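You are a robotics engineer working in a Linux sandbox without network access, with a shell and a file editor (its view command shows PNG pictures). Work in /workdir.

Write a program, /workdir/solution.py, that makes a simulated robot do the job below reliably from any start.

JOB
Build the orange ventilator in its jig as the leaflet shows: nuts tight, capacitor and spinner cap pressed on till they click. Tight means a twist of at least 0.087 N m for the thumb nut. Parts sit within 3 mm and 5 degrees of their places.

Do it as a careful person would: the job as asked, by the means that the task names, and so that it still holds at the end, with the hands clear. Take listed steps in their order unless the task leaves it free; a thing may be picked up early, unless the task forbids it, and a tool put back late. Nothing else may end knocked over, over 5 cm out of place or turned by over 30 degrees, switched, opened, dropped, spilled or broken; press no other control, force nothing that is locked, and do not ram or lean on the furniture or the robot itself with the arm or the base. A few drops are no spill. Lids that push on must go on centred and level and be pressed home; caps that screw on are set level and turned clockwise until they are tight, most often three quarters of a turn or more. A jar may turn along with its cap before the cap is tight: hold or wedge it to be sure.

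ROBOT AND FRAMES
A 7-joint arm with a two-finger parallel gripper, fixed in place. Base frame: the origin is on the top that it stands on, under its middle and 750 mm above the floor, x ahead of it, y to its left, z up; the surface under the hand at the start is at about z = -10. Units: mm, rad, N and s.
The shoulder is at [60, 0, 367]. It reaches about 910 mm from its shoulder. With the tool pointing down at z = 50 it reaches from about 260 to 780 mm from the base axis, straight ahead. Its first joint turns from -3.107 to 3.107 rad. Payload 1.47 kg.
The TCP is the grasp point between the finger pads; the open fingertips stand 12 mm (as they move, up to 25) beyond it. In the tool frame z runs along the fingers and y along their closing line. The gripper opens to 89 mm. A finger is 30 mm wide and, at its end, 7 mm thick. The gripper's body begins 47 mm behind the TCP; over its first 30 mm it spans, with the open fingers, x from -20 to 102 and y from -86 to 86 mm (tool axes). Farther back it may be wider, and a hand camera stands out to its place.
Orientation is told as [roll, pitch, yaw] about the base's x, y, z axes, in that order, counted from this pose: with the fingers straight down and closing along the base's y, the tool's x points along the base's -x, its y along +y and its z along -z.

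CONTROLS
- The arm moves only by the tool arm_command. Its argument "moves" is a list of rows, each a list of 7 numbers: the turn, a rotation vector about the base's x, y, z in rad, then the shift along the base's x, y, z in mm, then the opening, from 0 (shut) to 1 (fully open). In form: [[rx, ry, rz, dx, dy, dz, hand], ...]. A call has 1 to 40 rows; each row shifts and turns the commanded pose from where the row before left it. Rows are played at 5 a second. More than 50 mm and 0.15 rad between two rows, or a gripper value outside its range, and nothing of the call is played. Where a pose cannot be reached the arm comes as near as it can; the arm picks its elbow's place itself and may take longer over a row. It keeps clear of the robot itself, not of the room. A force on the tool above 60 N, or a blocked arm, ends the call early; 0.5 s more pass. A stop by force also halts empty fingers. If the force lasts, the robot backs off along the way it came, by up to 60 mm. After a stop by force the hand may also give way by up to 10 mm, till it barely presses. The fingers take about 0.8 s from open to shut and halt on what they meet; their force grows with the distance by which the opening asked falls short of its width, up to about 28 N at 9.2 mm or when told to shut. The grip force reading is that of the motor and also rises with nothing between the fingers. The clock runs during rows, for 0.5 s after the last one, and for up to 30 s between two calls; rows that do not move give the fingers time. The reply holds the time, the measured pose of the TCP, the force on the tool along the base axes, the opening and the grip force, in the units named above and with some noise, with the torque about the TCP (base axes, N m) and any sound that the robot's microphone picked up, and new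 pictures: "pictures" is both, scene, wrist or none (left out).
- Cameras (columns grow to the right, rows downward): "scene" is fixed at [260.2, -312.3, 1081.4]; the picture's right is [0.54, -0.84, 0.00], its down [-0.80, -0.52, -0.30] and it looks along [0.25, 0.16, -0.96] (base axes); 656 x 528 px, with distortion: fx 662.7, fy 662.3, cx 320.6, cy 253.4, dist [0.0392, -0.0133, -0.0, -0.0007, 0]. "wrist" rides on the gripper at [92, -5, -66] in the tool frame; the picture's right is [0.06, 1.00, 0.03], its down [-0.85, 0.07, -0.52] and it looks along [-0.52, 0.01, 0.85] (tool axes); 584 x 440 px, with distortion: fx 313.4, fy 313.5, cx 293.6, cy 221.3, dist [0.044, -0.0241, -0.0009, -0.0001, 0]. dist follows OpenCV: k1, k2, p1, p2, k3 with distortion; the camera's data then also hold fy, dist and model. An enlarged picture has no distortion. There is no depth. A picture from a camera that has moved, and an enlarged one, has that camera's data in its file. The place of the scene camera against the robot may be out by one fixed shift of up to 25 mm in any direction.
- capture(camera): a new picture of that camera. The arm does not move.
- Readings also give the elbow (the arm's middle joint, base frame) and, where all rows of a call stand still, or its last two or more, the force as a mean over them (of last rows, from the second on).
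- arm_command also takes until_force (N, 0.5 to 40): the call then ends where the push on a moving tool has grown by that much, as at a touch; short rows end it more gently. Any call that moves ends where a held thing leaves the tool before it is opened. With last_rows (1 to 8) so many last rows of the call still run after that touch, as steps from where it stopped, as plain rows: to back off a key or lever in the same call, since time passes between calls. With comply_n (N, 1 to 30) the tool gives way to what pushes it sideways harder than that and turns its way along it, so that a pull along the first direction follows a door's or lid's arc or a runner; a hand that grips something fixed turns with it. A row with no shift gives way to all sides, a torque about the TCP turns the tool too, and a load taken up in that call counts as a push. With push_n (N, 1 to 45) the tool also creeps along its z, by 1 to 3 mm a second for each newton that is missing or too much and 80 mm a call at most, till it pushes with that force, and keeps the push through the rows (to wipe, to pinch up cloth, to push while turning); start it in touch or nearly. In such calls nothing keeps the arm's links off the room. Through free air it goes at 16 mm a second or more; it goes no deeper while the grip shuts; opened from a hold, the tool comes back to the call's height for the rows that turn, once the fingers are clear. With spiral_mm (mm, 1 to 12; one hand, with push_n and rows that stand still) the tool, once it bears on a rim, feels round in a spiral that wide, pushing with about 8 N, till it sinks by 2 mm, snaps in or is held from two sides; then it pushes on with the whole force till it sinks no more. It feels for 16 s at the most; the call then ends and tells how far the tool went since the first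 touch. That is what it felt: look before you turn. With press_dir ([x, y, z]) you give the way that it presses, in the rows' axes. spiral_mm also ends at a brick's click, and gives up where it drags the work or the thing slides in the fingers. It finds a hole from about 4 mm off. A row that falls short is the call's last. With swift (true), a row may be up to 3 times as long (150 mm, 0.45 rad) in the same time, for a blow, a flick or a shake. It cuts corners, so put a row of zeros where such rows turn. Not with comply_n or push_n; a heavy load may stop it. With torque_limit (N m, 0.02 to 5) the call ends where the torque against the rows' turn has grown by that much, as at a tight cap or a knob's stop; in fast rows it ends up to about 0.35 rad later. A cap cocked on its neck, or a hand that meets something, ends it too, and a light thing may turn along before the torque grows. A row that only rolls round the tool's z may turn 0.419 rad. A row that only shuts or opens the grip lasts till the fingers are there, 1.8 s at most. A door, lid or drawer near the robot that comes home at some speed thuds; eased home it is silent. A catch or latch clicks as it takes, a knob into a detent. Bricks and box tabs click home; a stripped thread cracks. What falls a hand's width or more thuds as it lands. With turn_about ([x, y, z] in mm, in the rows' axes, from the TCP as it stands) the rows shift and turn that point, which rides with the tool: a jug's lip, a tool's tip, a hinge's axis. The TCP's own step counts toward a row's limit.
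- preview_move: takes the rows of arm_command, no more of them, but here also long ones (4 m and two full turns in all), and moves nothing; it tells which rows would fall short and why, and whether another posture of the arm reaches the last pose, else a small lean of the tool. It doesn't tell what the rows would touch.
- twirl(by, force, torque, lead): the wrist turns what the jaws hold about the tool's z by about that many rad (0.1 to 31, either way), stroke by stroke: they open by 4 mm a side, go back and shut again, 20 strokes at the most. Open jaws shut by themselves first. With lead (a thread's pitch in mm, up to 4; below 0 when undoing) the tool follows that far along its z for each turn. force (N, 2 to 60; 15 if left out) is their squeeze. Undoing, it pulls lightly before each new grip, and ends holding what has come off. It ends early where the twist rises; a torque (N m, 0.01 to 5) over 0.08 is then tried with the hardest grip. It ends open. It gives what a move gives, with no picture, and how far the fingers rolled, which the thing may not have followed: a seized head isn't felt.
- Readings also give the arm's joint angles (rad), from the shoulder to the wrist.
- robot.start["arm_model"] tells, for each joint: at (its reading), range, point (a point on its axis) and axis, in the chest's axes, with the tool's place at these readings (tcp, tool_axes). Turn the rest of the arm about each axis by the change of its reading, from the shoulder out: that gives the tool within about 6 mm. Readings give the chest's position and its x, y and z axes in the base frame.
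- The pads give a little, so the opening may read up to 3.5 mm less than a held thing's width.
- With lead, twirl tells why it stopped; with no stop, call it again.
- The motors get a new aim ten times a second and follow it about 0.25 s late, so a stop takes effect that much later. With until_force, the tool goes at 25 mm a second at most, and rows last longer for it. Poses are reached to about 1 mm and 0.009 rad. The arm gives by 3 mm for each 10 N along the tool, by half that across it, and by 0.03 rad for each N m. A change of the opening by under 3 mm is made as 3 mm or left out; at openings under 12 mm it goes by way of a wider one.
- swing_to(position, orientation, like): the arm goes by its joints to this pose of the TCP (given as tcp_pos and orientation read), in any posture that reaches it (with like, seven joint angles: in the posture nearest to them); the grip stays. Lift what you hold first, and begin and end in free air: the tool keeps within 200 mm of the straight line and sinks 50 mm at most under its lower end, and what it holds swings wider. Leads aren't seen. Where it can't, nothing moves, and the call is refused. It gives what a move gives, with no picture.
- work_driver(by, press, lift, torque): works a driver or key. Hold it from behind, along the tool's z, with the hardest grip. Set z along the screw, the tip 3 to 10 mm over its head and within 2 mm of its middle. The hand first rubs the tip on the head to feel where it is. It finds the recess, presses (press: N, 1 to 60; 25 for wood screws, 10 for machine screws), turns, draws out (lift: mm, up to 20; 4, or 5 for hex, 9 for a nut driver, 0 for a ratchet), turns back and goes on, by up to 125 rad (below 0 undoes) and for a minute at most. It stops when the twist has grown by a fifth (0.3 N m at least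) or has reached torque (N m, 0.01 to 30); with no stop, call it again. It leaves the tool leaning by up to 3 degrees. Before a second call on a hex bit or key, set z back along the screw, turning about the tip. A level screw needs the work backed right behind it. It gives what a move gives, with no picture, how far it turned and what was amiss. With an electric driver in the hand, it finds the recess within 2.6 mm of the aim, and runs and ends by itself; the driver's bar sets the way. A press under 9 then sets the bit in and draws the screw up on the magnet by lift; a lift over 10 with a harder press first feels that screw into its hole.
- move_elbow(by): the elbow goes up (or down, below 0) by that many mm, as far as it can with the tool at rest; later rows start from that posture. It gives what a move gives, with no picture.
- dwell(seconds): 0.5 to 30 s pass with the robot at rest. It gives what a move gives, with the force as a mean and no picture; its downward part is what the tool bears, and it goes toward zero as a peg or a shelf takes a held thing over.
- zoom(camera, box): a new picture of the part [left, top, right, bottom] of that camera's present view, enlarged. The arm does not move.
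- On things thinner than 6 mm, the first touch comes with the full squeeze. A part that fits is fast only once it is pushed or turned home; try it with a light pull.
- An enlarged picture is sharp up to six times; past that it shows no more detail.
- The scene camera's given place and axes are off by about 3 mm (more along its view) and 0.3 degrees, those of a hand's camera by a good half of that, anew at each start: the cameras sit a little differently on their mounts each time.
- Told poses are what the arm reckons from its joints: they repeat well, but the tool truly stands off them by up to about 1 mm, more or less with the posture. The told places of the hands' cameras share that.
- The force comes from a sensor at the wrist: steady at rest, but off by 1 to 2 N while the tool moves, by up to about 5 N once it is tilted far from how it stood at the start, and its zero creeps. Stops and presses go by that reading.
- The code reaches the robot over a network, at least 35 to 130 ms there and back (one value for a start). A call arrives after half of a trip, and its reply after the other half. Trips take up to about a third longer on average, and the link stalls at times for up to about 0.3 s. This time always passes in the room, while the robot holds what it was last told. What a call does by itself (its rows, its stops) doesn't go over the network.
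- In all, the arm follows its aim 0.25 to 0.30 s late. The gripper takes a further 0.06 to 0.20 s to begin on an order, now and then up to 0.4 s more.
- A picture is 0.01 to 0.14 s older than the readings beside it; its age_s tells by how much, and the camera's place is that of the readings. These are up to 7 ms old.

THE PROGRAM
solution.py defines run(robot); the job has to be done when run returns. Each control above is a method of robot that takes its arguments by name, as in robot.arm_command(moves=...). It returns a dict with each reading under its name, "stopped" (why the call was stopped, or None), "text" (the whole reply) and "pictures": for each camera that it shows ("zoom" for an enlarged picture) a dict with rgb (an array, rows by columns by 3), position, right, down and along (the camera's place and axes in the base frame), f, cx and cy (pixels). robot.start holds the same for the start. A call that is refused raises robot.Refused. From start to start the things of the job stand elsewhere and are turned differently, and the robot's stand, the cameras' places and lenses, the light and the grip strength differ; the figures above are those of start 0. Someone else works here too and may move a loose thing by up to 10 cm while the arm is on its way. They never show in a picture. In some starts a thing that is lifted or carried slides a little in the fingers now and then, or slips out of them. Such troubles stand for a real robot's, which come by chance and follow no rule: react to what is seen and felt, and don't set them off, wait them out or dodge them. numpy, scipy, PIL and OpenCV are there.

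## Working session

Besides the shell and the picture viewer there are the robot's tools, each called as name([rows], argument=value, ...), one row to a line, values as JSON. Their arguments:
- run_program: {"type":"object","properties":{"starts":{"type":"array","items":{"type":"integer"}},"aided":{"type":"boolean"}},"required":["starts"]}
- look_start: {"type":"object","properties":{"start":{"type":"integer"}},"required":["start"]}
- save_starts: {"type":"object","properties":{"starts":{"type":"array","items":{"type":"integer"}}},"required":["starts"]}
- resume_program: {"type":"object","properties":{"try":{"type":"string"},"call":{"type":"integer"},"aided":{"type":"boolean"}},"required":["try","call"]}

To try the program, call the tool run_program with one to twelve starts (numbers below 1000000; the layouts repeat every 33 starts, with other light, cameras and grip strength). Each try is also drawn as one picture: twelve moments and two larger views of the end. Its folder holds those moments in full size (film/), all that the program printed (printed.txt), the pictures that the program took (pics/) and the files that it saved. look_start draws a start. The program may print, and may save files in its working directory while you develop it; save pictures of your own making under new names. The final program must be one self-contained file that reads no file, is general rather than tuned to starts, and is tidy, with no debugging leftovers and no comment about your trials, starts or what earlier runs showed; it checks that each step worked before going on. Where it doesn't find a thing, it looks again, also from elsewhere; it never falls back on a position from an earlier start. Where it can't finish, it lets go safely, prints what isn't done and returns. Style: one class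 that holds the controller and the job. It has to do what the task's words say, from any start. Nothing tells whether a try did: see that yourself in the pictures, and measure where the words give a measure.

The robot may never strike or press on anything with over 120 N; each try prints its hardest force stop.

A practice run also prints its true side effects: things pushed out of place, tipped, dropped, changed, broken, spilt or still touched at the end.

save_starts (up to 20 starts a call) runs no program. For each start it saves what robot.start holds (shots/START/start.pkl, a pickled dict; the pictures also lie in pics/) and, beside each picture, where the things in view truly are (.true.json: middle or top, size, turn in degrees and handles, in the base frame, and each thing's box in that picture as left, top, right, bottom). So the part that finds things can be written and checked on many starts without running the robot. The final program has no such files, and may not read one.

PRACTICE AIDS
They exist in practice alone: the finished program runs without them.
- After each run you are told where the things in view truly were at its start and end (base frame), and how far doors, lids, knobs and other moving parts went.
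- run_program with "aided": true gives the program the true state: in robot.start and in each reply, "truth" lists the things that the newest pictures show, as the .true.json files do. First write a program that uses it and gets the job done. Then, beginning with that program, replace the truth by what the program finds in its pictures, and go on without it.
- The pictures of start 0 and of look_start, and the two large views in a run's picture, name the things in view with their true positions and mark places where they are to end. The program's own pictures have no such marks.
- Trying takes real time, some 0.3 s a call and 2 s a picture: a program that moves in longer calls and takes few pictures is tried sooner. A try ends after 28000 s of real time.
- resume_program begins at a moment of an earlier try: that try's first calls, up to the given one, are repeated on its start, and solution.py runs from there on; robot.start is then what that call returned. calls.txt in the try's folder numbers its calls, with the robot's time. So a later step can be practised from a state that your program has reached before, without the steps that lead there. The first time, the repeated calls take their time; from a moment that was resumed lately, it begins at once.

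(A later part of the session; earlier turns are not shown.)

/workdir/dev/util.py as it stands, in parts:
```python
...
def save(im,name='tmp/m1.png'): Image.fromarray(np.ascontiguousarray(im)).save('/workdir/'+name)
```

run_program(starts=[109,121,90,91,92])

```text
start 109: the program ran to its end; ended at 1512 s after 589 calls; force stops 0; side effects: none; picture: runs/068_start109/film.png
truly, at the start (base frame, mm): bronze bush middle [579.0, 360.0, -2.0], turned 135.0 degrees; bronze bush middle [484.0, -39.0, -2.0], turned 112.0 degrees; wound stator middle [567.0, 169.0, 9.0], turned -119.0 degrees; motor rotor middle [379.0, 300.0, 50.0], turned 32.0 degrees; nylon spacer middle [390.0, 23.0, -3.0], turned -7.0 degrees; front shell middle [670.0, 118.0, 14.0], turned -134.0 degrees; black grommet middle [366.0, 105.0, -4.0], turned 34.0 degrees; black grommet middle [175.0, -169.0, -4.0], turned -67.0 degrees; black grommet middle [779.0, 244.0, -4.0], turned 46.0 degrees; black grommet middle [589.0, 12.0, -4.0], turned 139.0 degrees; fan impeller middle [361.0, -122.0, 2.0], turned -150.0 degrees; thumb nut middle [273.0, -44.0, -2.0], turned -116.0 degrees; thumb nut middle [398.0, 203.0, -2.0], turned 77.0 degrees; thumb nut middle [339.0, 13.0, -2.0], turned -51.0 degrees; thumb nut middle [513.0, 295.0, -2.0], turned -149.0 degrees; run capacitor middle [542.0, -43.0, 0.0], turned -83.0 degrees
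truly, at the end (base frame, mm): wound stator middle [469.0, 80.0, 37.0], turned -176.0 degrees; motor rotor middle [469.0, 80.0, 72.0], turned 6.0 degrees; front shell middle [469.0, 80.0, 63.0], turned 139.0 degrees; black grommet middle [473.0, 28.0, 78.0], turned -127.0 degrees; black grommet middle [466.0, 131.0, 78.0], turned -10.0 degrees; black grommet middle [521.0, 83.0, 78.0], turned 69.0 degrees; fan impeller middle [463.0, 83.0, 111.0], turned -148.0 degrees; thumb nut middle [521.0, 83.0, 88.0], turned -44.0 degrees; thumb nut middle [466.0, 131.0, 88.0], turned 141.0 degrees; thumb nut middle [418.0, 76.0, 88.0], turned 28.0 degrees; thumb nut middle [473.0, 28.0, 88.0], turned -73.0 degrees; run capacitor middle [427.0, 117.0, 35.0], turned 49.0 degrees; spinner cap middle [469.0, 80.0, 132.0], turned -130.0 degrees; rear shell middle [462.0, 86.0, 48.0], turned -131.0 degrees; leaflet middle [689.0, -116.0, 135.0], turned -132.0 degrees; ring choke middle [219.0, -190.0, -1.0], turned -120.0 degrees
The ventilator is built.

start 121: the program ran to its end; ended at 1566 s after 605 calls; force stops 0; side effects: none; picture: runs/068_start121/film.png
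truly, at the start (base frame, mm): bronze bush middle [712.0, -435.0, 0.0], turned -58.0 degrees; bronze bush middle [409.0, -319.0, 0.0], turned -46.0 degrees; wound stator middle [341.0, -76.0, 11.0], turned 48.0 degrees; motor rotor middle [284.0, -22.0, 52.0], turned -136.0 degrees; nylon spacer middle [514.0, -259.0, -1.0], turned -101.0 degrees; front shell middle [514.0, 50.0, 16.0], turned -28.0 degrees; black grommet middle [638.0, -381.0, -2.0], turned 89.0 degrees; black grommet middle [548.0, -399.0, -2.0], turned 24.0 degrees; black grommet middle [409.0, -243.0, -2.0], turned -63.0 degrees; black grommet middle [415.0, -27.0, -2.0], turned 129.0 degrees; fan impeller middle [727.0, -299.0, 3.0], turned 25.0 degrees; thumb nut middle [182.0, -232.0, -1.0], turned -169.0 degrees; thumb nut middle [693.0, -128.0, -1.0], turned 61.0 degrees; thumb nut middle [585.0, -281.0, -1.0], turned -101.0 degrees; thumb nut middle [442.0, -337.0, -1.0], turned -166.0 degrees; run capacitor middle [588.0, -64.0, 2.0], turned -78.0 degrees
truly, at the end (base frame, mm): motor rotor middle [533.0, -155.0, 74.0], turned -154.0 degrees; front shell middle [533.0, -155.0, 65.0], turned -48.0 degrees; black grommet middle [535.0, -103.0, 79.0], turned 70.0 degrees; black grommet middle [481.0, -152.0, 79.0], turned 169.0 degrees; fan impeller middle [537.0, -160.0, 112.0], turned 9.0 degrees; thumb nut middle [481.0, -152.0, 90.0], turned -104.0 degrees; thumb nut middle [535.0, -103.0, 90.0], turned -124.0 degrees; run capacitor middle [491.0, -192.0, 37.0], turned -48.0 degrees; spinner cap middle [533.0, -155.0, 134.0], turned -165.0 degrees; rear shell middle [525.0, -161.0, 50.0], turned -48.0 degrees; leaflet middle [733.0, 50.0, 116.0], turned -48.0 degrees; ring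 choke middle [787.0, -415.0, 0.0], turned -62.0 degrees
Trying again: the fingers did not close on the capacitor.
Trying again: the capacitor is not where it was.
The ventilator is built.

start 90: the program ran to its end; ended at 1655 s after 618 calls; force stops 0; side effects: none; picture: runs/068_start90/film.png
truly, at the start (base frame, mm): bronze bush middle [523.0, 324.0, 1.0], turned -52.0 degrees; bronze bush middle [528.0, 401.0, 1.0], turned 78.0 degrees; wound stator middle [540.0, 251.0, 12.0], turned -53.0 degrees; motor rotor middle [751.0, 427.0, 15.0], turned 139.0 degrees; nylon spacer middle [251.0, 10.0, 0.0], turned -90.0 degrees; front shell middle [663.0, 205.0, 18.0], turned -133.0 degrees; black grommet middle [612.0, 102.0, -1.0], turned -50.0 degrees; black grommet middle [254.0, 204.0, -1.0], turned -68.0 degrees; black grommet middle [428.0, 241.0, -1.0], turned 120.0 degrees; black grommet middle [409.0, 215.0, -1.0], turned -113.0 degrees; fan impeller middle [381.0, -27.0, 5.0], turned -2.0 degrees; thumb nut middle [583.0, 351.0, 1.0], turned -21.0 degrees; thumb nut middle [424.0, 335.0, 1.0], turned -118.0 degrees; thumb nut middle [382.0, 286.0, 1.0], turned -151.0 degrees; thumb nut middle [285.0, 253.0, 1.0], turned -48.0 degrees; run capacitor middle [613.0, 380.0, 3.0], turned 146.0 degrees
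truly, at the end (base frame, mm): motor rotor middle [485.0, 153.0, 77.0], turned -140.0 degrees; front shell middle [485.0, 153.0, 68.0], turned -130.0 degrees; fan impeller middle [481.0, 148.0, 117.0], turned -70.0 degrees; thumb nut middle [538.0, 158.0, 94.0], turned 150.0 degrees; run capacitor middle [440.0, 190.0, 39.0], turned 51.0 degrees; spinner cap middle [485.0, 153.0, 139.0], turned 64.0 degrees; rear shell middle [477.0, 159.0, 53.0], turned -130.0 degrees; leaflet middle [732.0, -8.0, 118.0], turned -129.0 degrees
The ventilator is built.

start 91: the program ran to its end; ended at 1977 s after 859 calls; force stops 0; side effects: none; picture: runs/068_start91/film.png
truly, at the start (base frame, mm): bronze bush middle [664.0, -92.0, 0.0], turned -92.0 degrees; bronze bush middle [220.0, -59.0, 0.0], turned -143.0 degrees; wound stator middle [333.0, -69.0, 12.0], turned -53.0 degrees; motor rotor middle [315.0, 143.0, 55.0], turned -55.0 degrees; nylon spacer middle [490.0, -293.0, -1.0], turned 165.0 degrees; front shell middle [498.0, 14.0, 17.0], turned -46.0 degrees; black grommet middle [626.0, -61.0, -2.0], turned 24.0 degrees; black grommet middle [694.0, -457.0, -2.0], turned -34.0 degrees; black grommet middle [564.0, -59.0, -2.0], turned 36.0 degrees; black grommet middle [412.0, -415.0, -2.0], turned -97.0 degrees; fan impeller middle [695.0, -268.0, 4.0], turned -54.0 degrees; thumb nut middle [599.0, -118.0, -1.0], turned 120.0 degrees; thumb nut middle [582.0, -346.0, -1.0], turned -5.0 degrees; thumb nut middle [604.0, -475.0, -1.0], turned -40.0 degrees; thumb nut middle [408.0, -334.0, -1.0], turned 74.0 degrees; run capacitor middle [244.0, -181.0, 2.0], turned -68.0 degrees
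truly, at the end (base frame, mm): wound stator middle [501.0, -157.0, 41.0], turned 8.0 degrees; motor rotor middle [501.0, -156.0, 78.0], turned -93.0 degrees; front shell middle [501.0, -157.0, 69.0], turned -133.0 degrees; black grommet middle [498.0, -102.0, 84.0], turned 12.0 degrees; black grommet middle [502.0, -211.0, 84.0], turned -8.0 degrees; fan impeller middle [498.0, -163.0, 120.0], turned -56.0 degrees; thumb nut middle [499.0, -101.0, 96.0], turned -114.0 degrees; thumb nut middle [502.0, -212.0, 96.0], turned 13.0 degrees; thumb nut middle [555.0, -155.0, 96.0], turned 139.0 degrees; run capacitor middle [459.0, -200.0, 39.0], turned -44.0 degrees; spinner cap middle [501.0, -156.0, 142.0], turned 42.0 degrees; rear shell middle [493.0, -164.0, 53.0], turned -43.0 degrees; leaflet middle [701.0, 49.0, 116.0], turned -42.0 degrees; ring choke middle [784.0, -397.0, 0.0], turned 6.0 degrees
Trying again: the capacitor slipped out of the fingers.
Trying again: the bush slipped out of the fingers.
Trying again: the fingers did not close on the front shell.
Trying again: the cap slipped out of the fingers.
The ventilator is built.

start 92: the program ran to its end; ended at 1675 s after 646 calls; force stops 0; side effects: none; picture: runs/068_start92/film.png
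truly, at the start (base frame, mm): bronze bush middle [740.0, -203.0, -1.0], turned 145.0 degrees; bronze bush middle [605.0, -340.0, -1.0], turned 44.0 degrees; wound stator middle [433.0, -62.0, 10.0], turned -77.0 degrees; motor rotor middle [287.0, -87.0, 51.0], turned 118.0 degrees; nylon spacer middle [671.0, -87.0, -2.0], turned -69.0 degrees; front shell middle [519.0, 30.0, 15.0], turned -45.0 degrees; black grommet middle [488.0, -411.0, -3.0], turned 87.0 degrees; black grommet middle [556.0, -330.0, -3.0], turned -5.0 degrees; black grommet middle [701.0, -434.0, -3.0], turned 146.0 degrees; black grommet middle [384.0, -195.0, -3.0], turned -16.0 degrees; fan impeller middle [788.0, -299.0, 3.0], turned 40.0 degrees; thumb nut middle [630.0, -290.0, -2.0], turned 26.0 degrees; thumb nut middle [659.0, -31.0, -2.0], turned 68.0 degrees; thumb nut middle [723.0, -99.0, -2.0], turned -144.0 degrees; thumb nut middle [468.0, -281.0, -2.0], turned 6.0 degrees; run capacitor middle [655.0, -398.0, 1.0], turned 49.0 degrees
truly, at the end (base frame, mm): wound stator middle [550.0, -155.0, 38.0], turned -28.0 degrees; motor rotor middle [550.0, -155.0, 73.0], turned 21.0 degrees; front shell middle [550.0, -155.0, 64.0], turned -133.0 degrees; black grommet middle [552.0, -206.0, 79.0], turned 44.0 degrees; black grommet middle [547.0, -103.0, 79.0], turned -109.0 degrees; fan impeller middle [548.0, -161.0, 112.0], turned -56.0 degrees; thumb nut middle [602.0, -152.0, 89.0], turned 163.0 degrees; thumb nut middle [552.0, -206.0, 89.0], turned -106.0 degrees; thumb nut middle [548.0, -102.0, 89.0], turned 152.0 degrees; run capacitor middle [511.0, -196.0, 36.0], turned -43.0 degrees; spinner cap middle [550.0, -155.0, 133.0], turned -74.0 degrees; rear shell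 middle [543.0, -162.0, 49.0], turned -43.0 degrees; leaflet middle [748.0, 63.0, 135.0], turned -42.0 degrees
Trying again: the capacitor is not where it was.
Trying again: the capacitor slipped out of the fingers.
Trying again: the arm did not get where it was sent.
The ventilator is built.
```

run_program(starts=[93,94,96,98])

```text
start 93: the program ran to its end; ended at 1617 s after 577 calls; force stops 0; side effects: none; picture: runs/069_start93/film.png
truly, at the start (base frame, mm): bronze bush middle [317.0, 277.0, 0.0], turned -118.0 degrees; bronze bush middle [544.0, 206.0, 0.0], turned -113.0 degrees; wound stator middle [258.0, 138.0, 11.0], turned -68.0 degrees; motor rotor middle [173.0, 260.0, 52.0], turned 58.0 degrees; nylon spacer middle [620.0, 163.0, -1.0], turned 33.0 degrees; front shell middle [310.0, 358.0, 16.0], turned 25.0 degrees; black grommet middle [770.0, 40.0, -2.0], turned 80.0 degrees; black grommet middle [356.0, 89.0, -2.0], turned 95.0 degrees; black grommet middle [359.0, 163.0, -2.0], turned -151.0 degrees; black grommet middle [364.0, 215.0, -2.0], turned -115.0 degrees; fan impeller middle [687.0, 298.0, 4.0], turned 28.0 degrees; thumb nut middle [505.0, 169.0, -1.0], turned -99.0 degrees; thumb nut middle [567.0, 407.0, -1.0], turned -172.0 degrees; thumb nut middle [427.0, 64.0, -1.0], turned -7.0 degrees; thumb nut middle [419.0, 372.0, -1.0], turned -23.0 degrees; run capacitor middle [550.0, 351.0, 2.0], turned -166.0 degrees
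truly, at the end (base frame, mm): motor rotor middle [454.0, 282.0, 74.0], turned 40.0 degrees; front shell middle [454.0, 283.0, 65.0], turned -3.0 degrees; fan impeller middle [457.0, 288.0, 113.0], turned 120.0 degrees; thumb nut middle [489.0, 243.0, 91.0], turned 55.0 degrees; run capacitor middle [451.0, 225.0, 37.0], turned 177.0 degrees; spinner cap middle [454.0, 282.0, 135.0], turned 157.0 degrees; rear shell middle [453.0, 272.0, 50.0], turned -3.0 degrees; leaflet middle [435.0, 576.0, 134.0], turned -2.0 degrees
Trying again: the spacer is not where it was.
The ventilator is built.

start 94: the program ran to its end; ended at 1423 s after 583 calls; force stops 0; side effects: none; picture: runs/069_start94/film.png
truly, at the start (base frame, mm): bronze bush middle [248.0, 29.0, -2.0], turned 163.0 degrees; bronze bush middle [655.0, -395.0, -2.0], turned 149.0 degrees; wound stator middle [329.0, 287.0, 10.0], turned 171.0 degrees; motor rotor middle [413.0, 19.0, 51.0], turned 97.0 degrees; nylon spacer middle [617.0, -225.0, -3.0], turned -10.0 degrees; front shell middle [497.0, 86.0, 15.0], turned -36.0 degrees; black grommet middle [455.0, -26.0, -4.0], turned 140.0 degrees; black grommet middle [369.0, -48.0, -4.0], turned -115.0 degrees; black grommet middle [713.0, -291.0, -4.0], turned 1.0 degrees; black grommet middle [700.0, -367.0, -4.0], turned -112.0 degrees; fan impeller middle [781.0, -162.0, 2.0], turned -15.0 degrees; thumb nut middle [450.0, 213.0, -2.0], turned 44.0 degrees; thumb nut middle [514.0, -246.0, -2.0], turned -166.0 degrees; thumb nut middle [485.0, -327.0, -2.0], turned -105.0 degrees; thumb nut middle [421.0, -179.0, -2.0], turned -103.0 degrees; run capacitor middle [431.0, -132.0, 0.0], turned -21.0 degrees
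truly, at the end (base frame, mm): wound stator middle [550.0, -70.0, 38.0], turned 176.0 degrees; motor rotor middle [550.0, -70.0, 73.0], turned 88.0 degrees; front shell middle [550.0, -70.0, 64.0], turned -129.0 degrees; black grommet middle [498.0, -74.0, 79.0], turned -95.0 degrees; black grommet middle [602.0, -64.0, 79.0], turned 37.0 degrees; fan impeller middle [556.0, -73.0, 113.0], turned 21.0 degrees; thumb nut middle [544.0, -17.0, 90.0], turned -73.0 degrees; thumb nut middle [498.0, -75.0, 90.0], turned -115.0 degrees; run capacitor middle [514.0, -114.0, 36.0], turned 141.0 degrees; spinner cap middle [550.0, -70.0, 134.0], turned 63.0 degrees; rear shell middle [543.0, -77.0, 49.0], turned -39.0 degrees; leaflet middle [716.0, 172.0, 118.0], turned -40.0 degrees
The ventilator is built.

start 96: the program ran to its end; ended at 1795 s after 686 calls; force stops 0; side effects: none; picture: runs/069_start96/film.png
truly, at the start (base frame, mm): bronze bush middle [484.0, -306.0, 0.0], turned 24.0 degrees; bronze bush middle [486.0, -260.0, 0.0], turned -112.0 degrees; wound stator middle [339.0, 20.0, 11.0], turned 29.0 degrees; motor rotor middle [369.0, 184.0, 54.0], turned 94.0 degrees; nylon spacer middle [285.0, 237.0, -1.0], turned 107.0 degrees; front shell middle [483.0, 58.0, 17.0], turned 146.0 degrees; black grommet middle [481.0, -181.0, -2.0], turned -171.0 degrees; black grommet middle [312.0, -150.0, -2.0], turned -121.0 degrees; black grommet middle [632.0, -399.0, -2.0], turned 85.0 degrees; black grommet middle [467.0, -229.0, -2.0], turned 32.0 degrees; fan impeller middle [615.0, -207.0, 3.0], turned -45.0 degrees; thumb nut middle [564.0, -355.0, -1.0], turned -55.0 degrees; thumb nut middle [328.0, -107.0, -1.0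], turned -24.0 degrees; thumb nut middle [379.0, -203.0, -1.0], turned -99.0 degrees; thumb nut middle [355.0, -446.0, -1.0], turned -152.0 degrees; run capacitor middle [586.0, -23.0, 2.0], turned 77.0 degrees
truly, at the end (base frame, mm): wound stator middle [450.0, -82.0, 40.0], turned 75.0 degrees; motor rotor middle [451.0, -82.0, 77.0], turned 50.0 degrees; front shell middle [451.0, -82.0, 68.0], turned -134.0 degrees; black grommet middle [451.0, -136.0, 83.0], turned 175.0 degrees; black grommet middle [396.0, -83.0, 83.0], turned -133.0 degrees; black grommet middle [505.0, -80.0, 83.0], turned 78.0 degrees; fan impeller middle [450.0, -89.0, 118.0], turned -43.0 degrees; thumb nut middle [451.0, -136.0, 94.0], turned -33.0 degrees; thumb nut middle [505.0, -80.0, 95.0], turned 148.0 degrees; thumb nut middle [395.0, -83.0, 95.0], turned -13.0 degrees; run capacitor middle [409.0, -125.0, 39.0], turned -44.0 degrees; spinner cap middle [451.0, -82.0, 141.0], turned -4.0 degrees; rear shell middle [443.0, -89.0, 52.0], turned -44.0 degrees; leaflet middle [654.0, 130.0, 134.0], turned -44.0 degrees; ring choke middle [677.0, -373.0, 0.0], turned -53.0 degrees
Trying again: the capacitor slipped out of the fingers.
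Trying again: the front shell slipped out of the fingers.
Trying again: the fingers did not get down to the front shell.
Trying again: the fingers did not get down to the front shell.
Trying again: the fingers did not get down to the front shell.
Trying again: the fingers did not get down to the front shell.
The ventilator is built.

start 98: the program ran to its end; ended at 1760 s after 707 calls; force stops 0; side effects: none; picture: runs/069_start98/film.png
truly, at the start (base frame, mm): bronze bush middle [408.0, 35.0, 5.0], turned 127.0 degrees; bronze bush middle [291.0, 188.0, 5.0], turned -47.0 degrees; wound stator middle [286.0, -185.0, 16.0], turned 25.0 degrees; motor rotor middle [291.0, 26.0, 56.0], turned 26.0 degrees; nylon spacer middle [365.0, 199.0, 4.0], turned 142.0 degrees; front shell middle [485.0, 113.0, 21.0], turned -23.0 degrees; black grommet middle [613.0, -6.0, 3.0], turned -59.0 degrees; black grommet middle [568.0, -249.0, 3.0], turned 82.0 degrees; black grommet middle [555.0, -323.0, 3.0], turned 60.0 degrees; black grommet middle [483.0, -191.0, 3.0], turned 54.0 degrees; fan impeller middle [692.0, -141.0, 8.0], turned -35.0 degrees; thumb nut middle [483.0, -272.0, 4.0], turned 111.0 degrees; thumb nut middle [437.0, -289.0, 4.0], turned -19.0 degrees; thumb nut middle [514.0, -225.0, 4.0], turned -5.0 degrees; thumb nut middle [595.0, -270.0, 4.0], turned 129.0 degrees; run capacitor middle [599.0, 61.0, 6.0], turned -152.0 degrees
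truly, at the end (base frame, mm): wound stator middle [514.0, -67.0, 43.0], turned 117.0 degrees; motor rotor middle [514.0, -67.0, 78.0], turned 14.0 degrees; front shell middle [514.0, -67.0, 70.0], turned -42.0 degrees; black grommet middle [516.0, -119.0, 84.0], turned -25.0 degrees; black grommet middle [461.0, -70.0, 84.0], turned 48.0 degrees; fan impeller middle [519.0, -71.0, 117.0], turned 19.0 degrees; thumb nut middle [511.0, -15.0, 95.0], turned -87.0 degrees; thumb nut middle [462.0, -70.0, 95.0], turned 127.0 degrees; thumb nut middle [565.0, -65.0, 95.0], turned 128.0 degrees; run capacitor middle [476.0, -109.0, 42.0], turned 138.0 degrees; spinner cap middle [514.0, -67.0, 139.0], turned 57.0 degrees; rear shell middle [507.0, -74.0, 54.0], turned -42.0 degrees; leaflet middle [655.0, 205.0, 127.0], turned -40.0 degrees; ring choke middle [746.0, -347.0, 5.0], turned -26.0 degrees
Trying again: the cap slipped out of the fingers.
Trying again: the cap is not where it was.
The ventilator is built.
```

```bash
cd /workdir && cmp solution.py tmp/final_v4.py && echo same && python3 -m py_compile solution.py && wc -l solution.py && cat dev/ends.py && ls
```

```text
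same
1860 solution.py
import sys,glob,numpy as np,cv2
from PIL import Image
ims=[]
for r in sorted(glob.glob(f'/workdir/runs/{sys.argv[1]}_*')):
    f=sorted(glob.glob(r+'/film/*.png'))
    if not f: continue
    im=np.array(Image.open(f[-1]).convert('RGB')); R,G,B=[im[...,k].astype(int) for k in range(3)]
    m=cv2.GaussianBlur(np.float32((B>R+60)&(B>G+25)),(0,0),18); y,x=np.unravel_index(m.argmax(),m.shape)
    c=cv2.resize(cv2.getRectSubPix(im,(190,190),(float(x),float(y)+25)),(260,260),interpolation=cv2.INTER_CUBIC)
    cv2.putText(c,r.split('start')[1],(3,14),0,.5,(255,255,0),1); ims.append(c)
ims+=[0*ims[0]]*(-len(ims)%6)
Image.fromarray(np.vstack([np.hstack(ims[k:k+6]) for k in range(0,len(ims),6)])).save('/workdir/tmp/m1.png')
__pycache__
dev
pics
runs
shots
solution.py
src
start0
tmp
```

```bash
cd /workdir && for r in 067 068 069; do python3 dev/ends.py $r && cp tmp/m1.png tmp/ends_$r.png; done; ls -la tmp/ends_06*.png
```

```text
-rw-r--r-- 1 agent agent 375262 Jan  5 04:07 tmp/ends_067.png
-rw-r--r-- 1 agent agent 310568 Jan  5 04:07 tmp/ends_068.png
-rw-r--r-- 1 agent agent 279905 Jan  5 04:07 tmp/ends_069.png
```

View /workdir/tmp/ends_067.png

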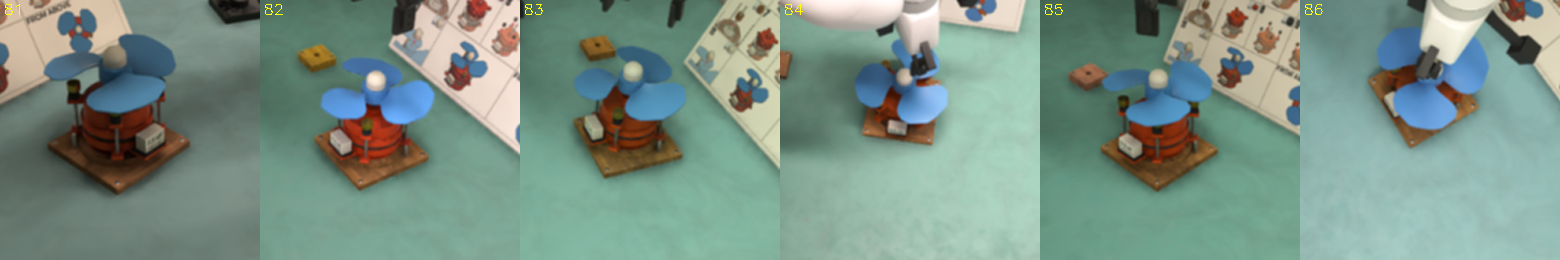

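View /workdir/tmp/ends_068.png

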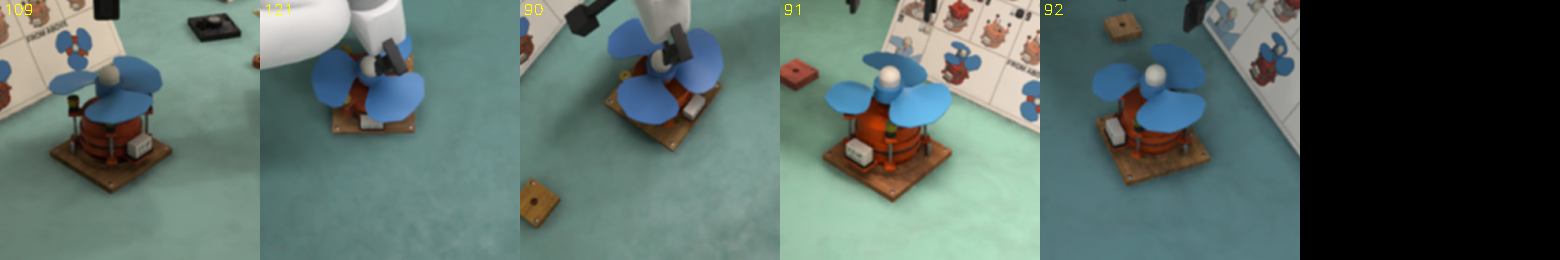

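View /workdir/tmp/ends_069.png

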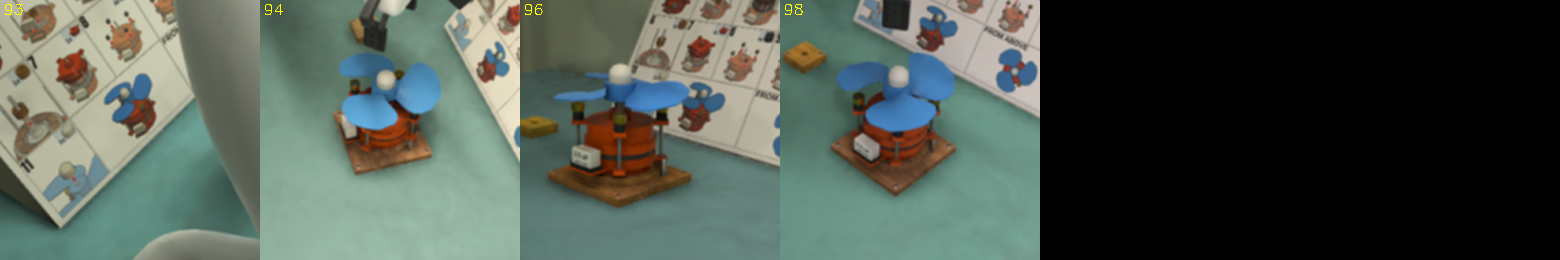

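```bash
cd /workdir && d=$(ls -d runs/069_*start93*); echo $d; ls $d; ls $d/pics | tail -6; python3 - <<EOF
import glob, numpy as np
from PIL import Image
d="$d"
fs=[sorted(glob.glob(d+'/film/*.png'))[-1]]+sorted(glob.glob(d+'/pics/*.png'))[-2:]
print(fs)
ims=[Image.open(f).convert('RGB').resize((584,440)) for f in fs]
Image.fromarray(np.hstack([np.array(i) for i in ims])).save('tmp/end93.png')
EOF
for r in runs/06[5-9]_*; do echo "== $r"; cat $r/printed.txt | cut -c1-170; done
```

```text
runs/069_start93
calls.txt
film
film.png
pics
printed.txt
solution.py
603_zoom.json
603_zoom.png
608_zoom.json
608_zoom.png
609_zoom.json
609_zoom.png
['runs/069_start93/film/11_1617s.png', 'runs/069_start93/pics/608_zoom.png', 'runs/069_start93/pics/609_zoom.png']
== runs/065_start120
Trying again: the bush is not where it was.
The ventilator is built.
== runs/065_start70
Trying again: the stator is not where it was.
The ventilator is built.
== runs/065_start71
Trying again: the capacitor is not where it was.
The ventilator is built.
== runs/065_start72
The ventilator is built.
== runs/065_start73
The ventilator is built.
== runs/065_start95
Trying again: the fingers did not get down to the grommet.
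The ventilator is built.
== runs/066_start74
Trying again: the stator is not where it was.
The ventilator is built.
== runs/066_start75
The ventilator is built.
== runs/066_start77
Trying again: the grommet slipped out of the fingers.
The ventilator is built.
== runs/066_start78
Trying again: the spacer does not go into its seat.
The ventilator is built.
== runs/066_start79
The ventilator is built.
== runs/066_start80
Trying again: the nut is not where it was.
The ventilator is built.
== runs/067_start81
Trying again: the capacitor slipped out of the fingers.
Trying again: the stator slipped out of the fingers.
The ventilator is built.
== runs/067_start82
Trying again: the nut slipped out of the fingers.
The ventilator is built.
== runs/067_start83
Trying again: the stator slipped out of the fingers.
Trying again: the nut slipped out of the fingers.
The ventilator is built.
== runs/067_start84
Trying again: the fingers did not close on the capacitor.
The ventilator is built.
== runs/067_start85
Trying again: the grommet slipped out of the fingers.
Trying again: the fingers did not close on the nut.
The ventilator is built.
== runs/067_start86
The ventilator is built.
== runs/068_start109
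The ventilator is built.
== runs/068_start121
Trying again: the fingers did not close on the capacitor.
Trying again: the capacitor is not where it was.
The ventilator is built.
== runs/068_start90
The ventilator is built.
== runs/068_start91
Trying again: the capacitor slipped out of the fingers.
Trying again: the bush slipped out of the fingers.
Trying again: the fingers did not close on the front shell.
Trying again: the cap slipped out of the fingers.
The ventilator is built.
== runs/068_start92
Trying again: the capacitor is not where it was.
Trying again: the capacitor slipped out of the fingers.
Trying again: the arm did not get where it was sent.
The ventilator is built.
== runs/069_start93
Trying again: the spacer is not where it was.
The ventilator is built.
== runs/069_start94
The ventilator is built.
== runs/069_start96
Trying again: the capacitor slipped out of the fingers.
Trying again: the front shell slipped out of the fingers.
Trying again: the fingers did not get down to the front shell.
Trying again: the fingers did not get down to the front shell.
Trying again: the fingers did not get down to the front shell.
Trying again: the fingers did not get down to the front shell.
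The ventilator is built.
== runs/069_start98
Trying again: the cap slipped out of the fingers.
Trying again: the cap is not where it was.
The ventilator is built.
```

View /workdir/tmp/end93.png

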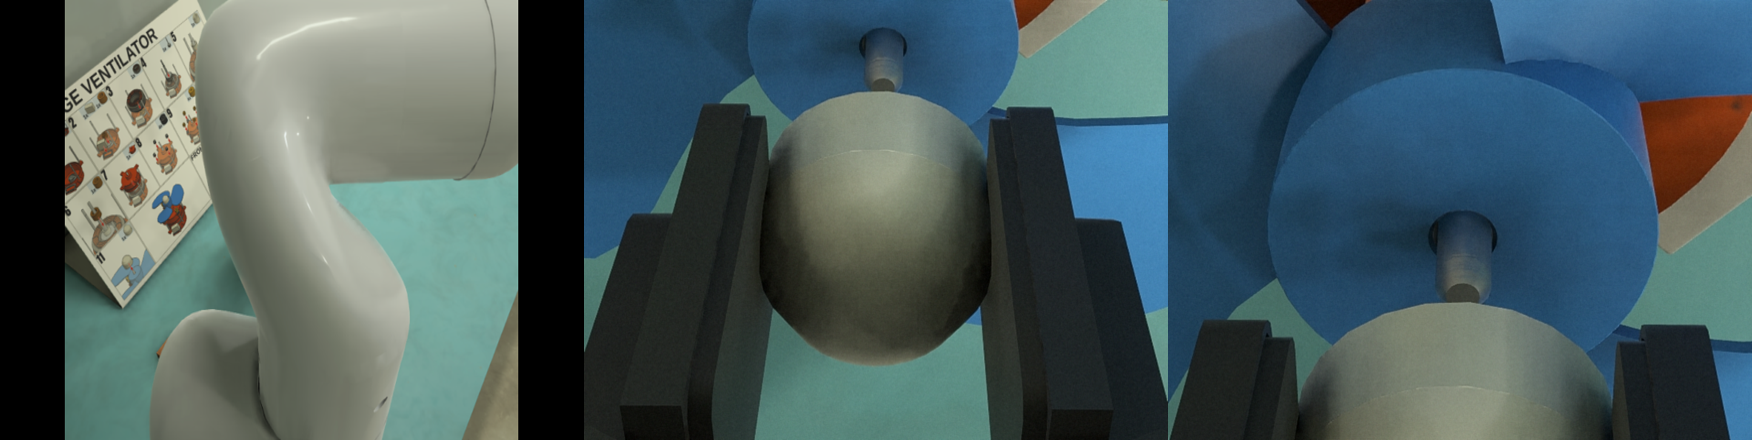

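View /workdir/runs/069_start93/film.png

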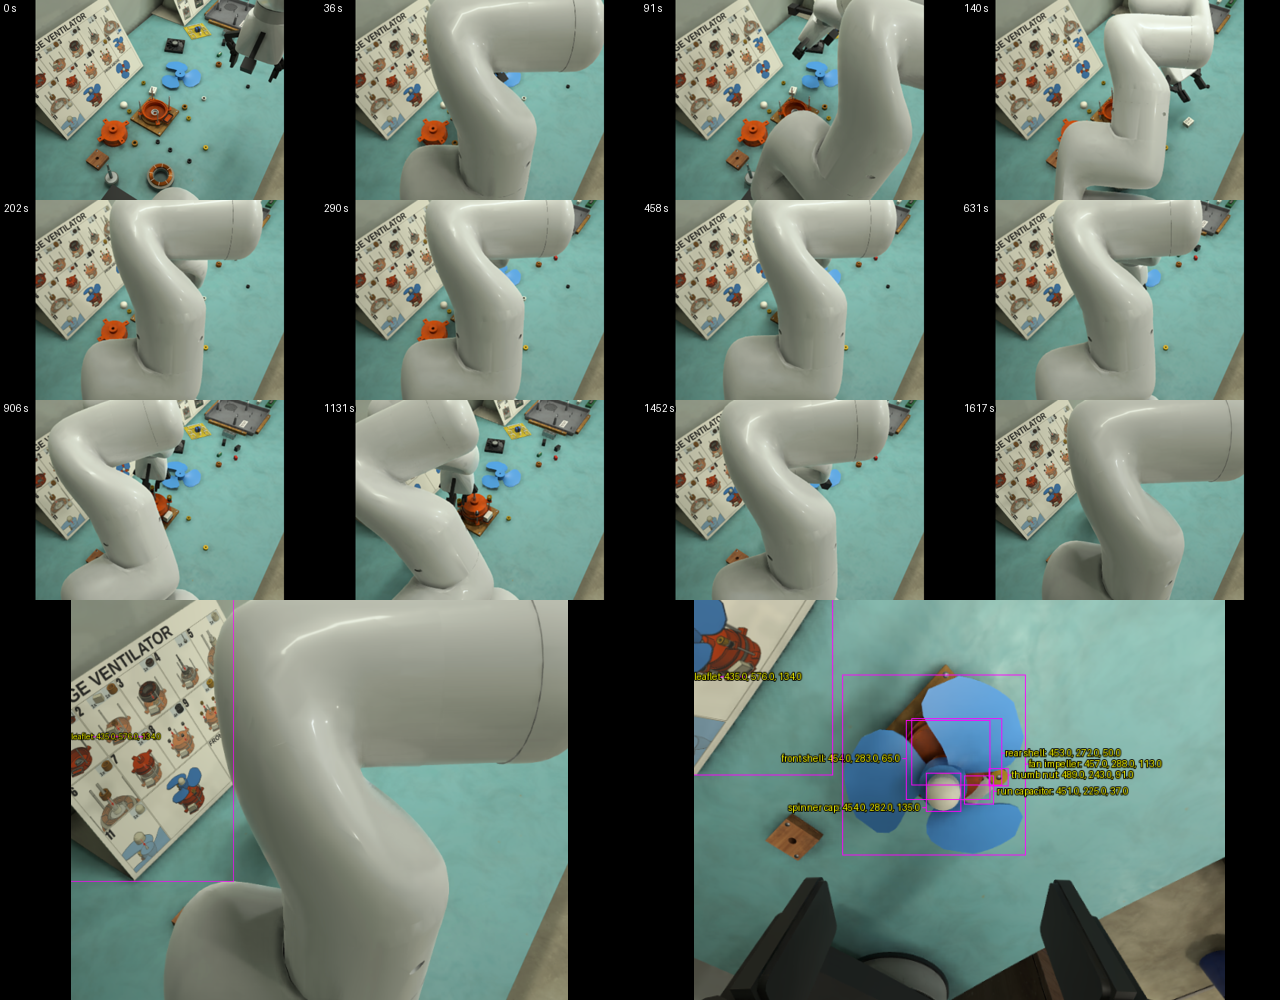

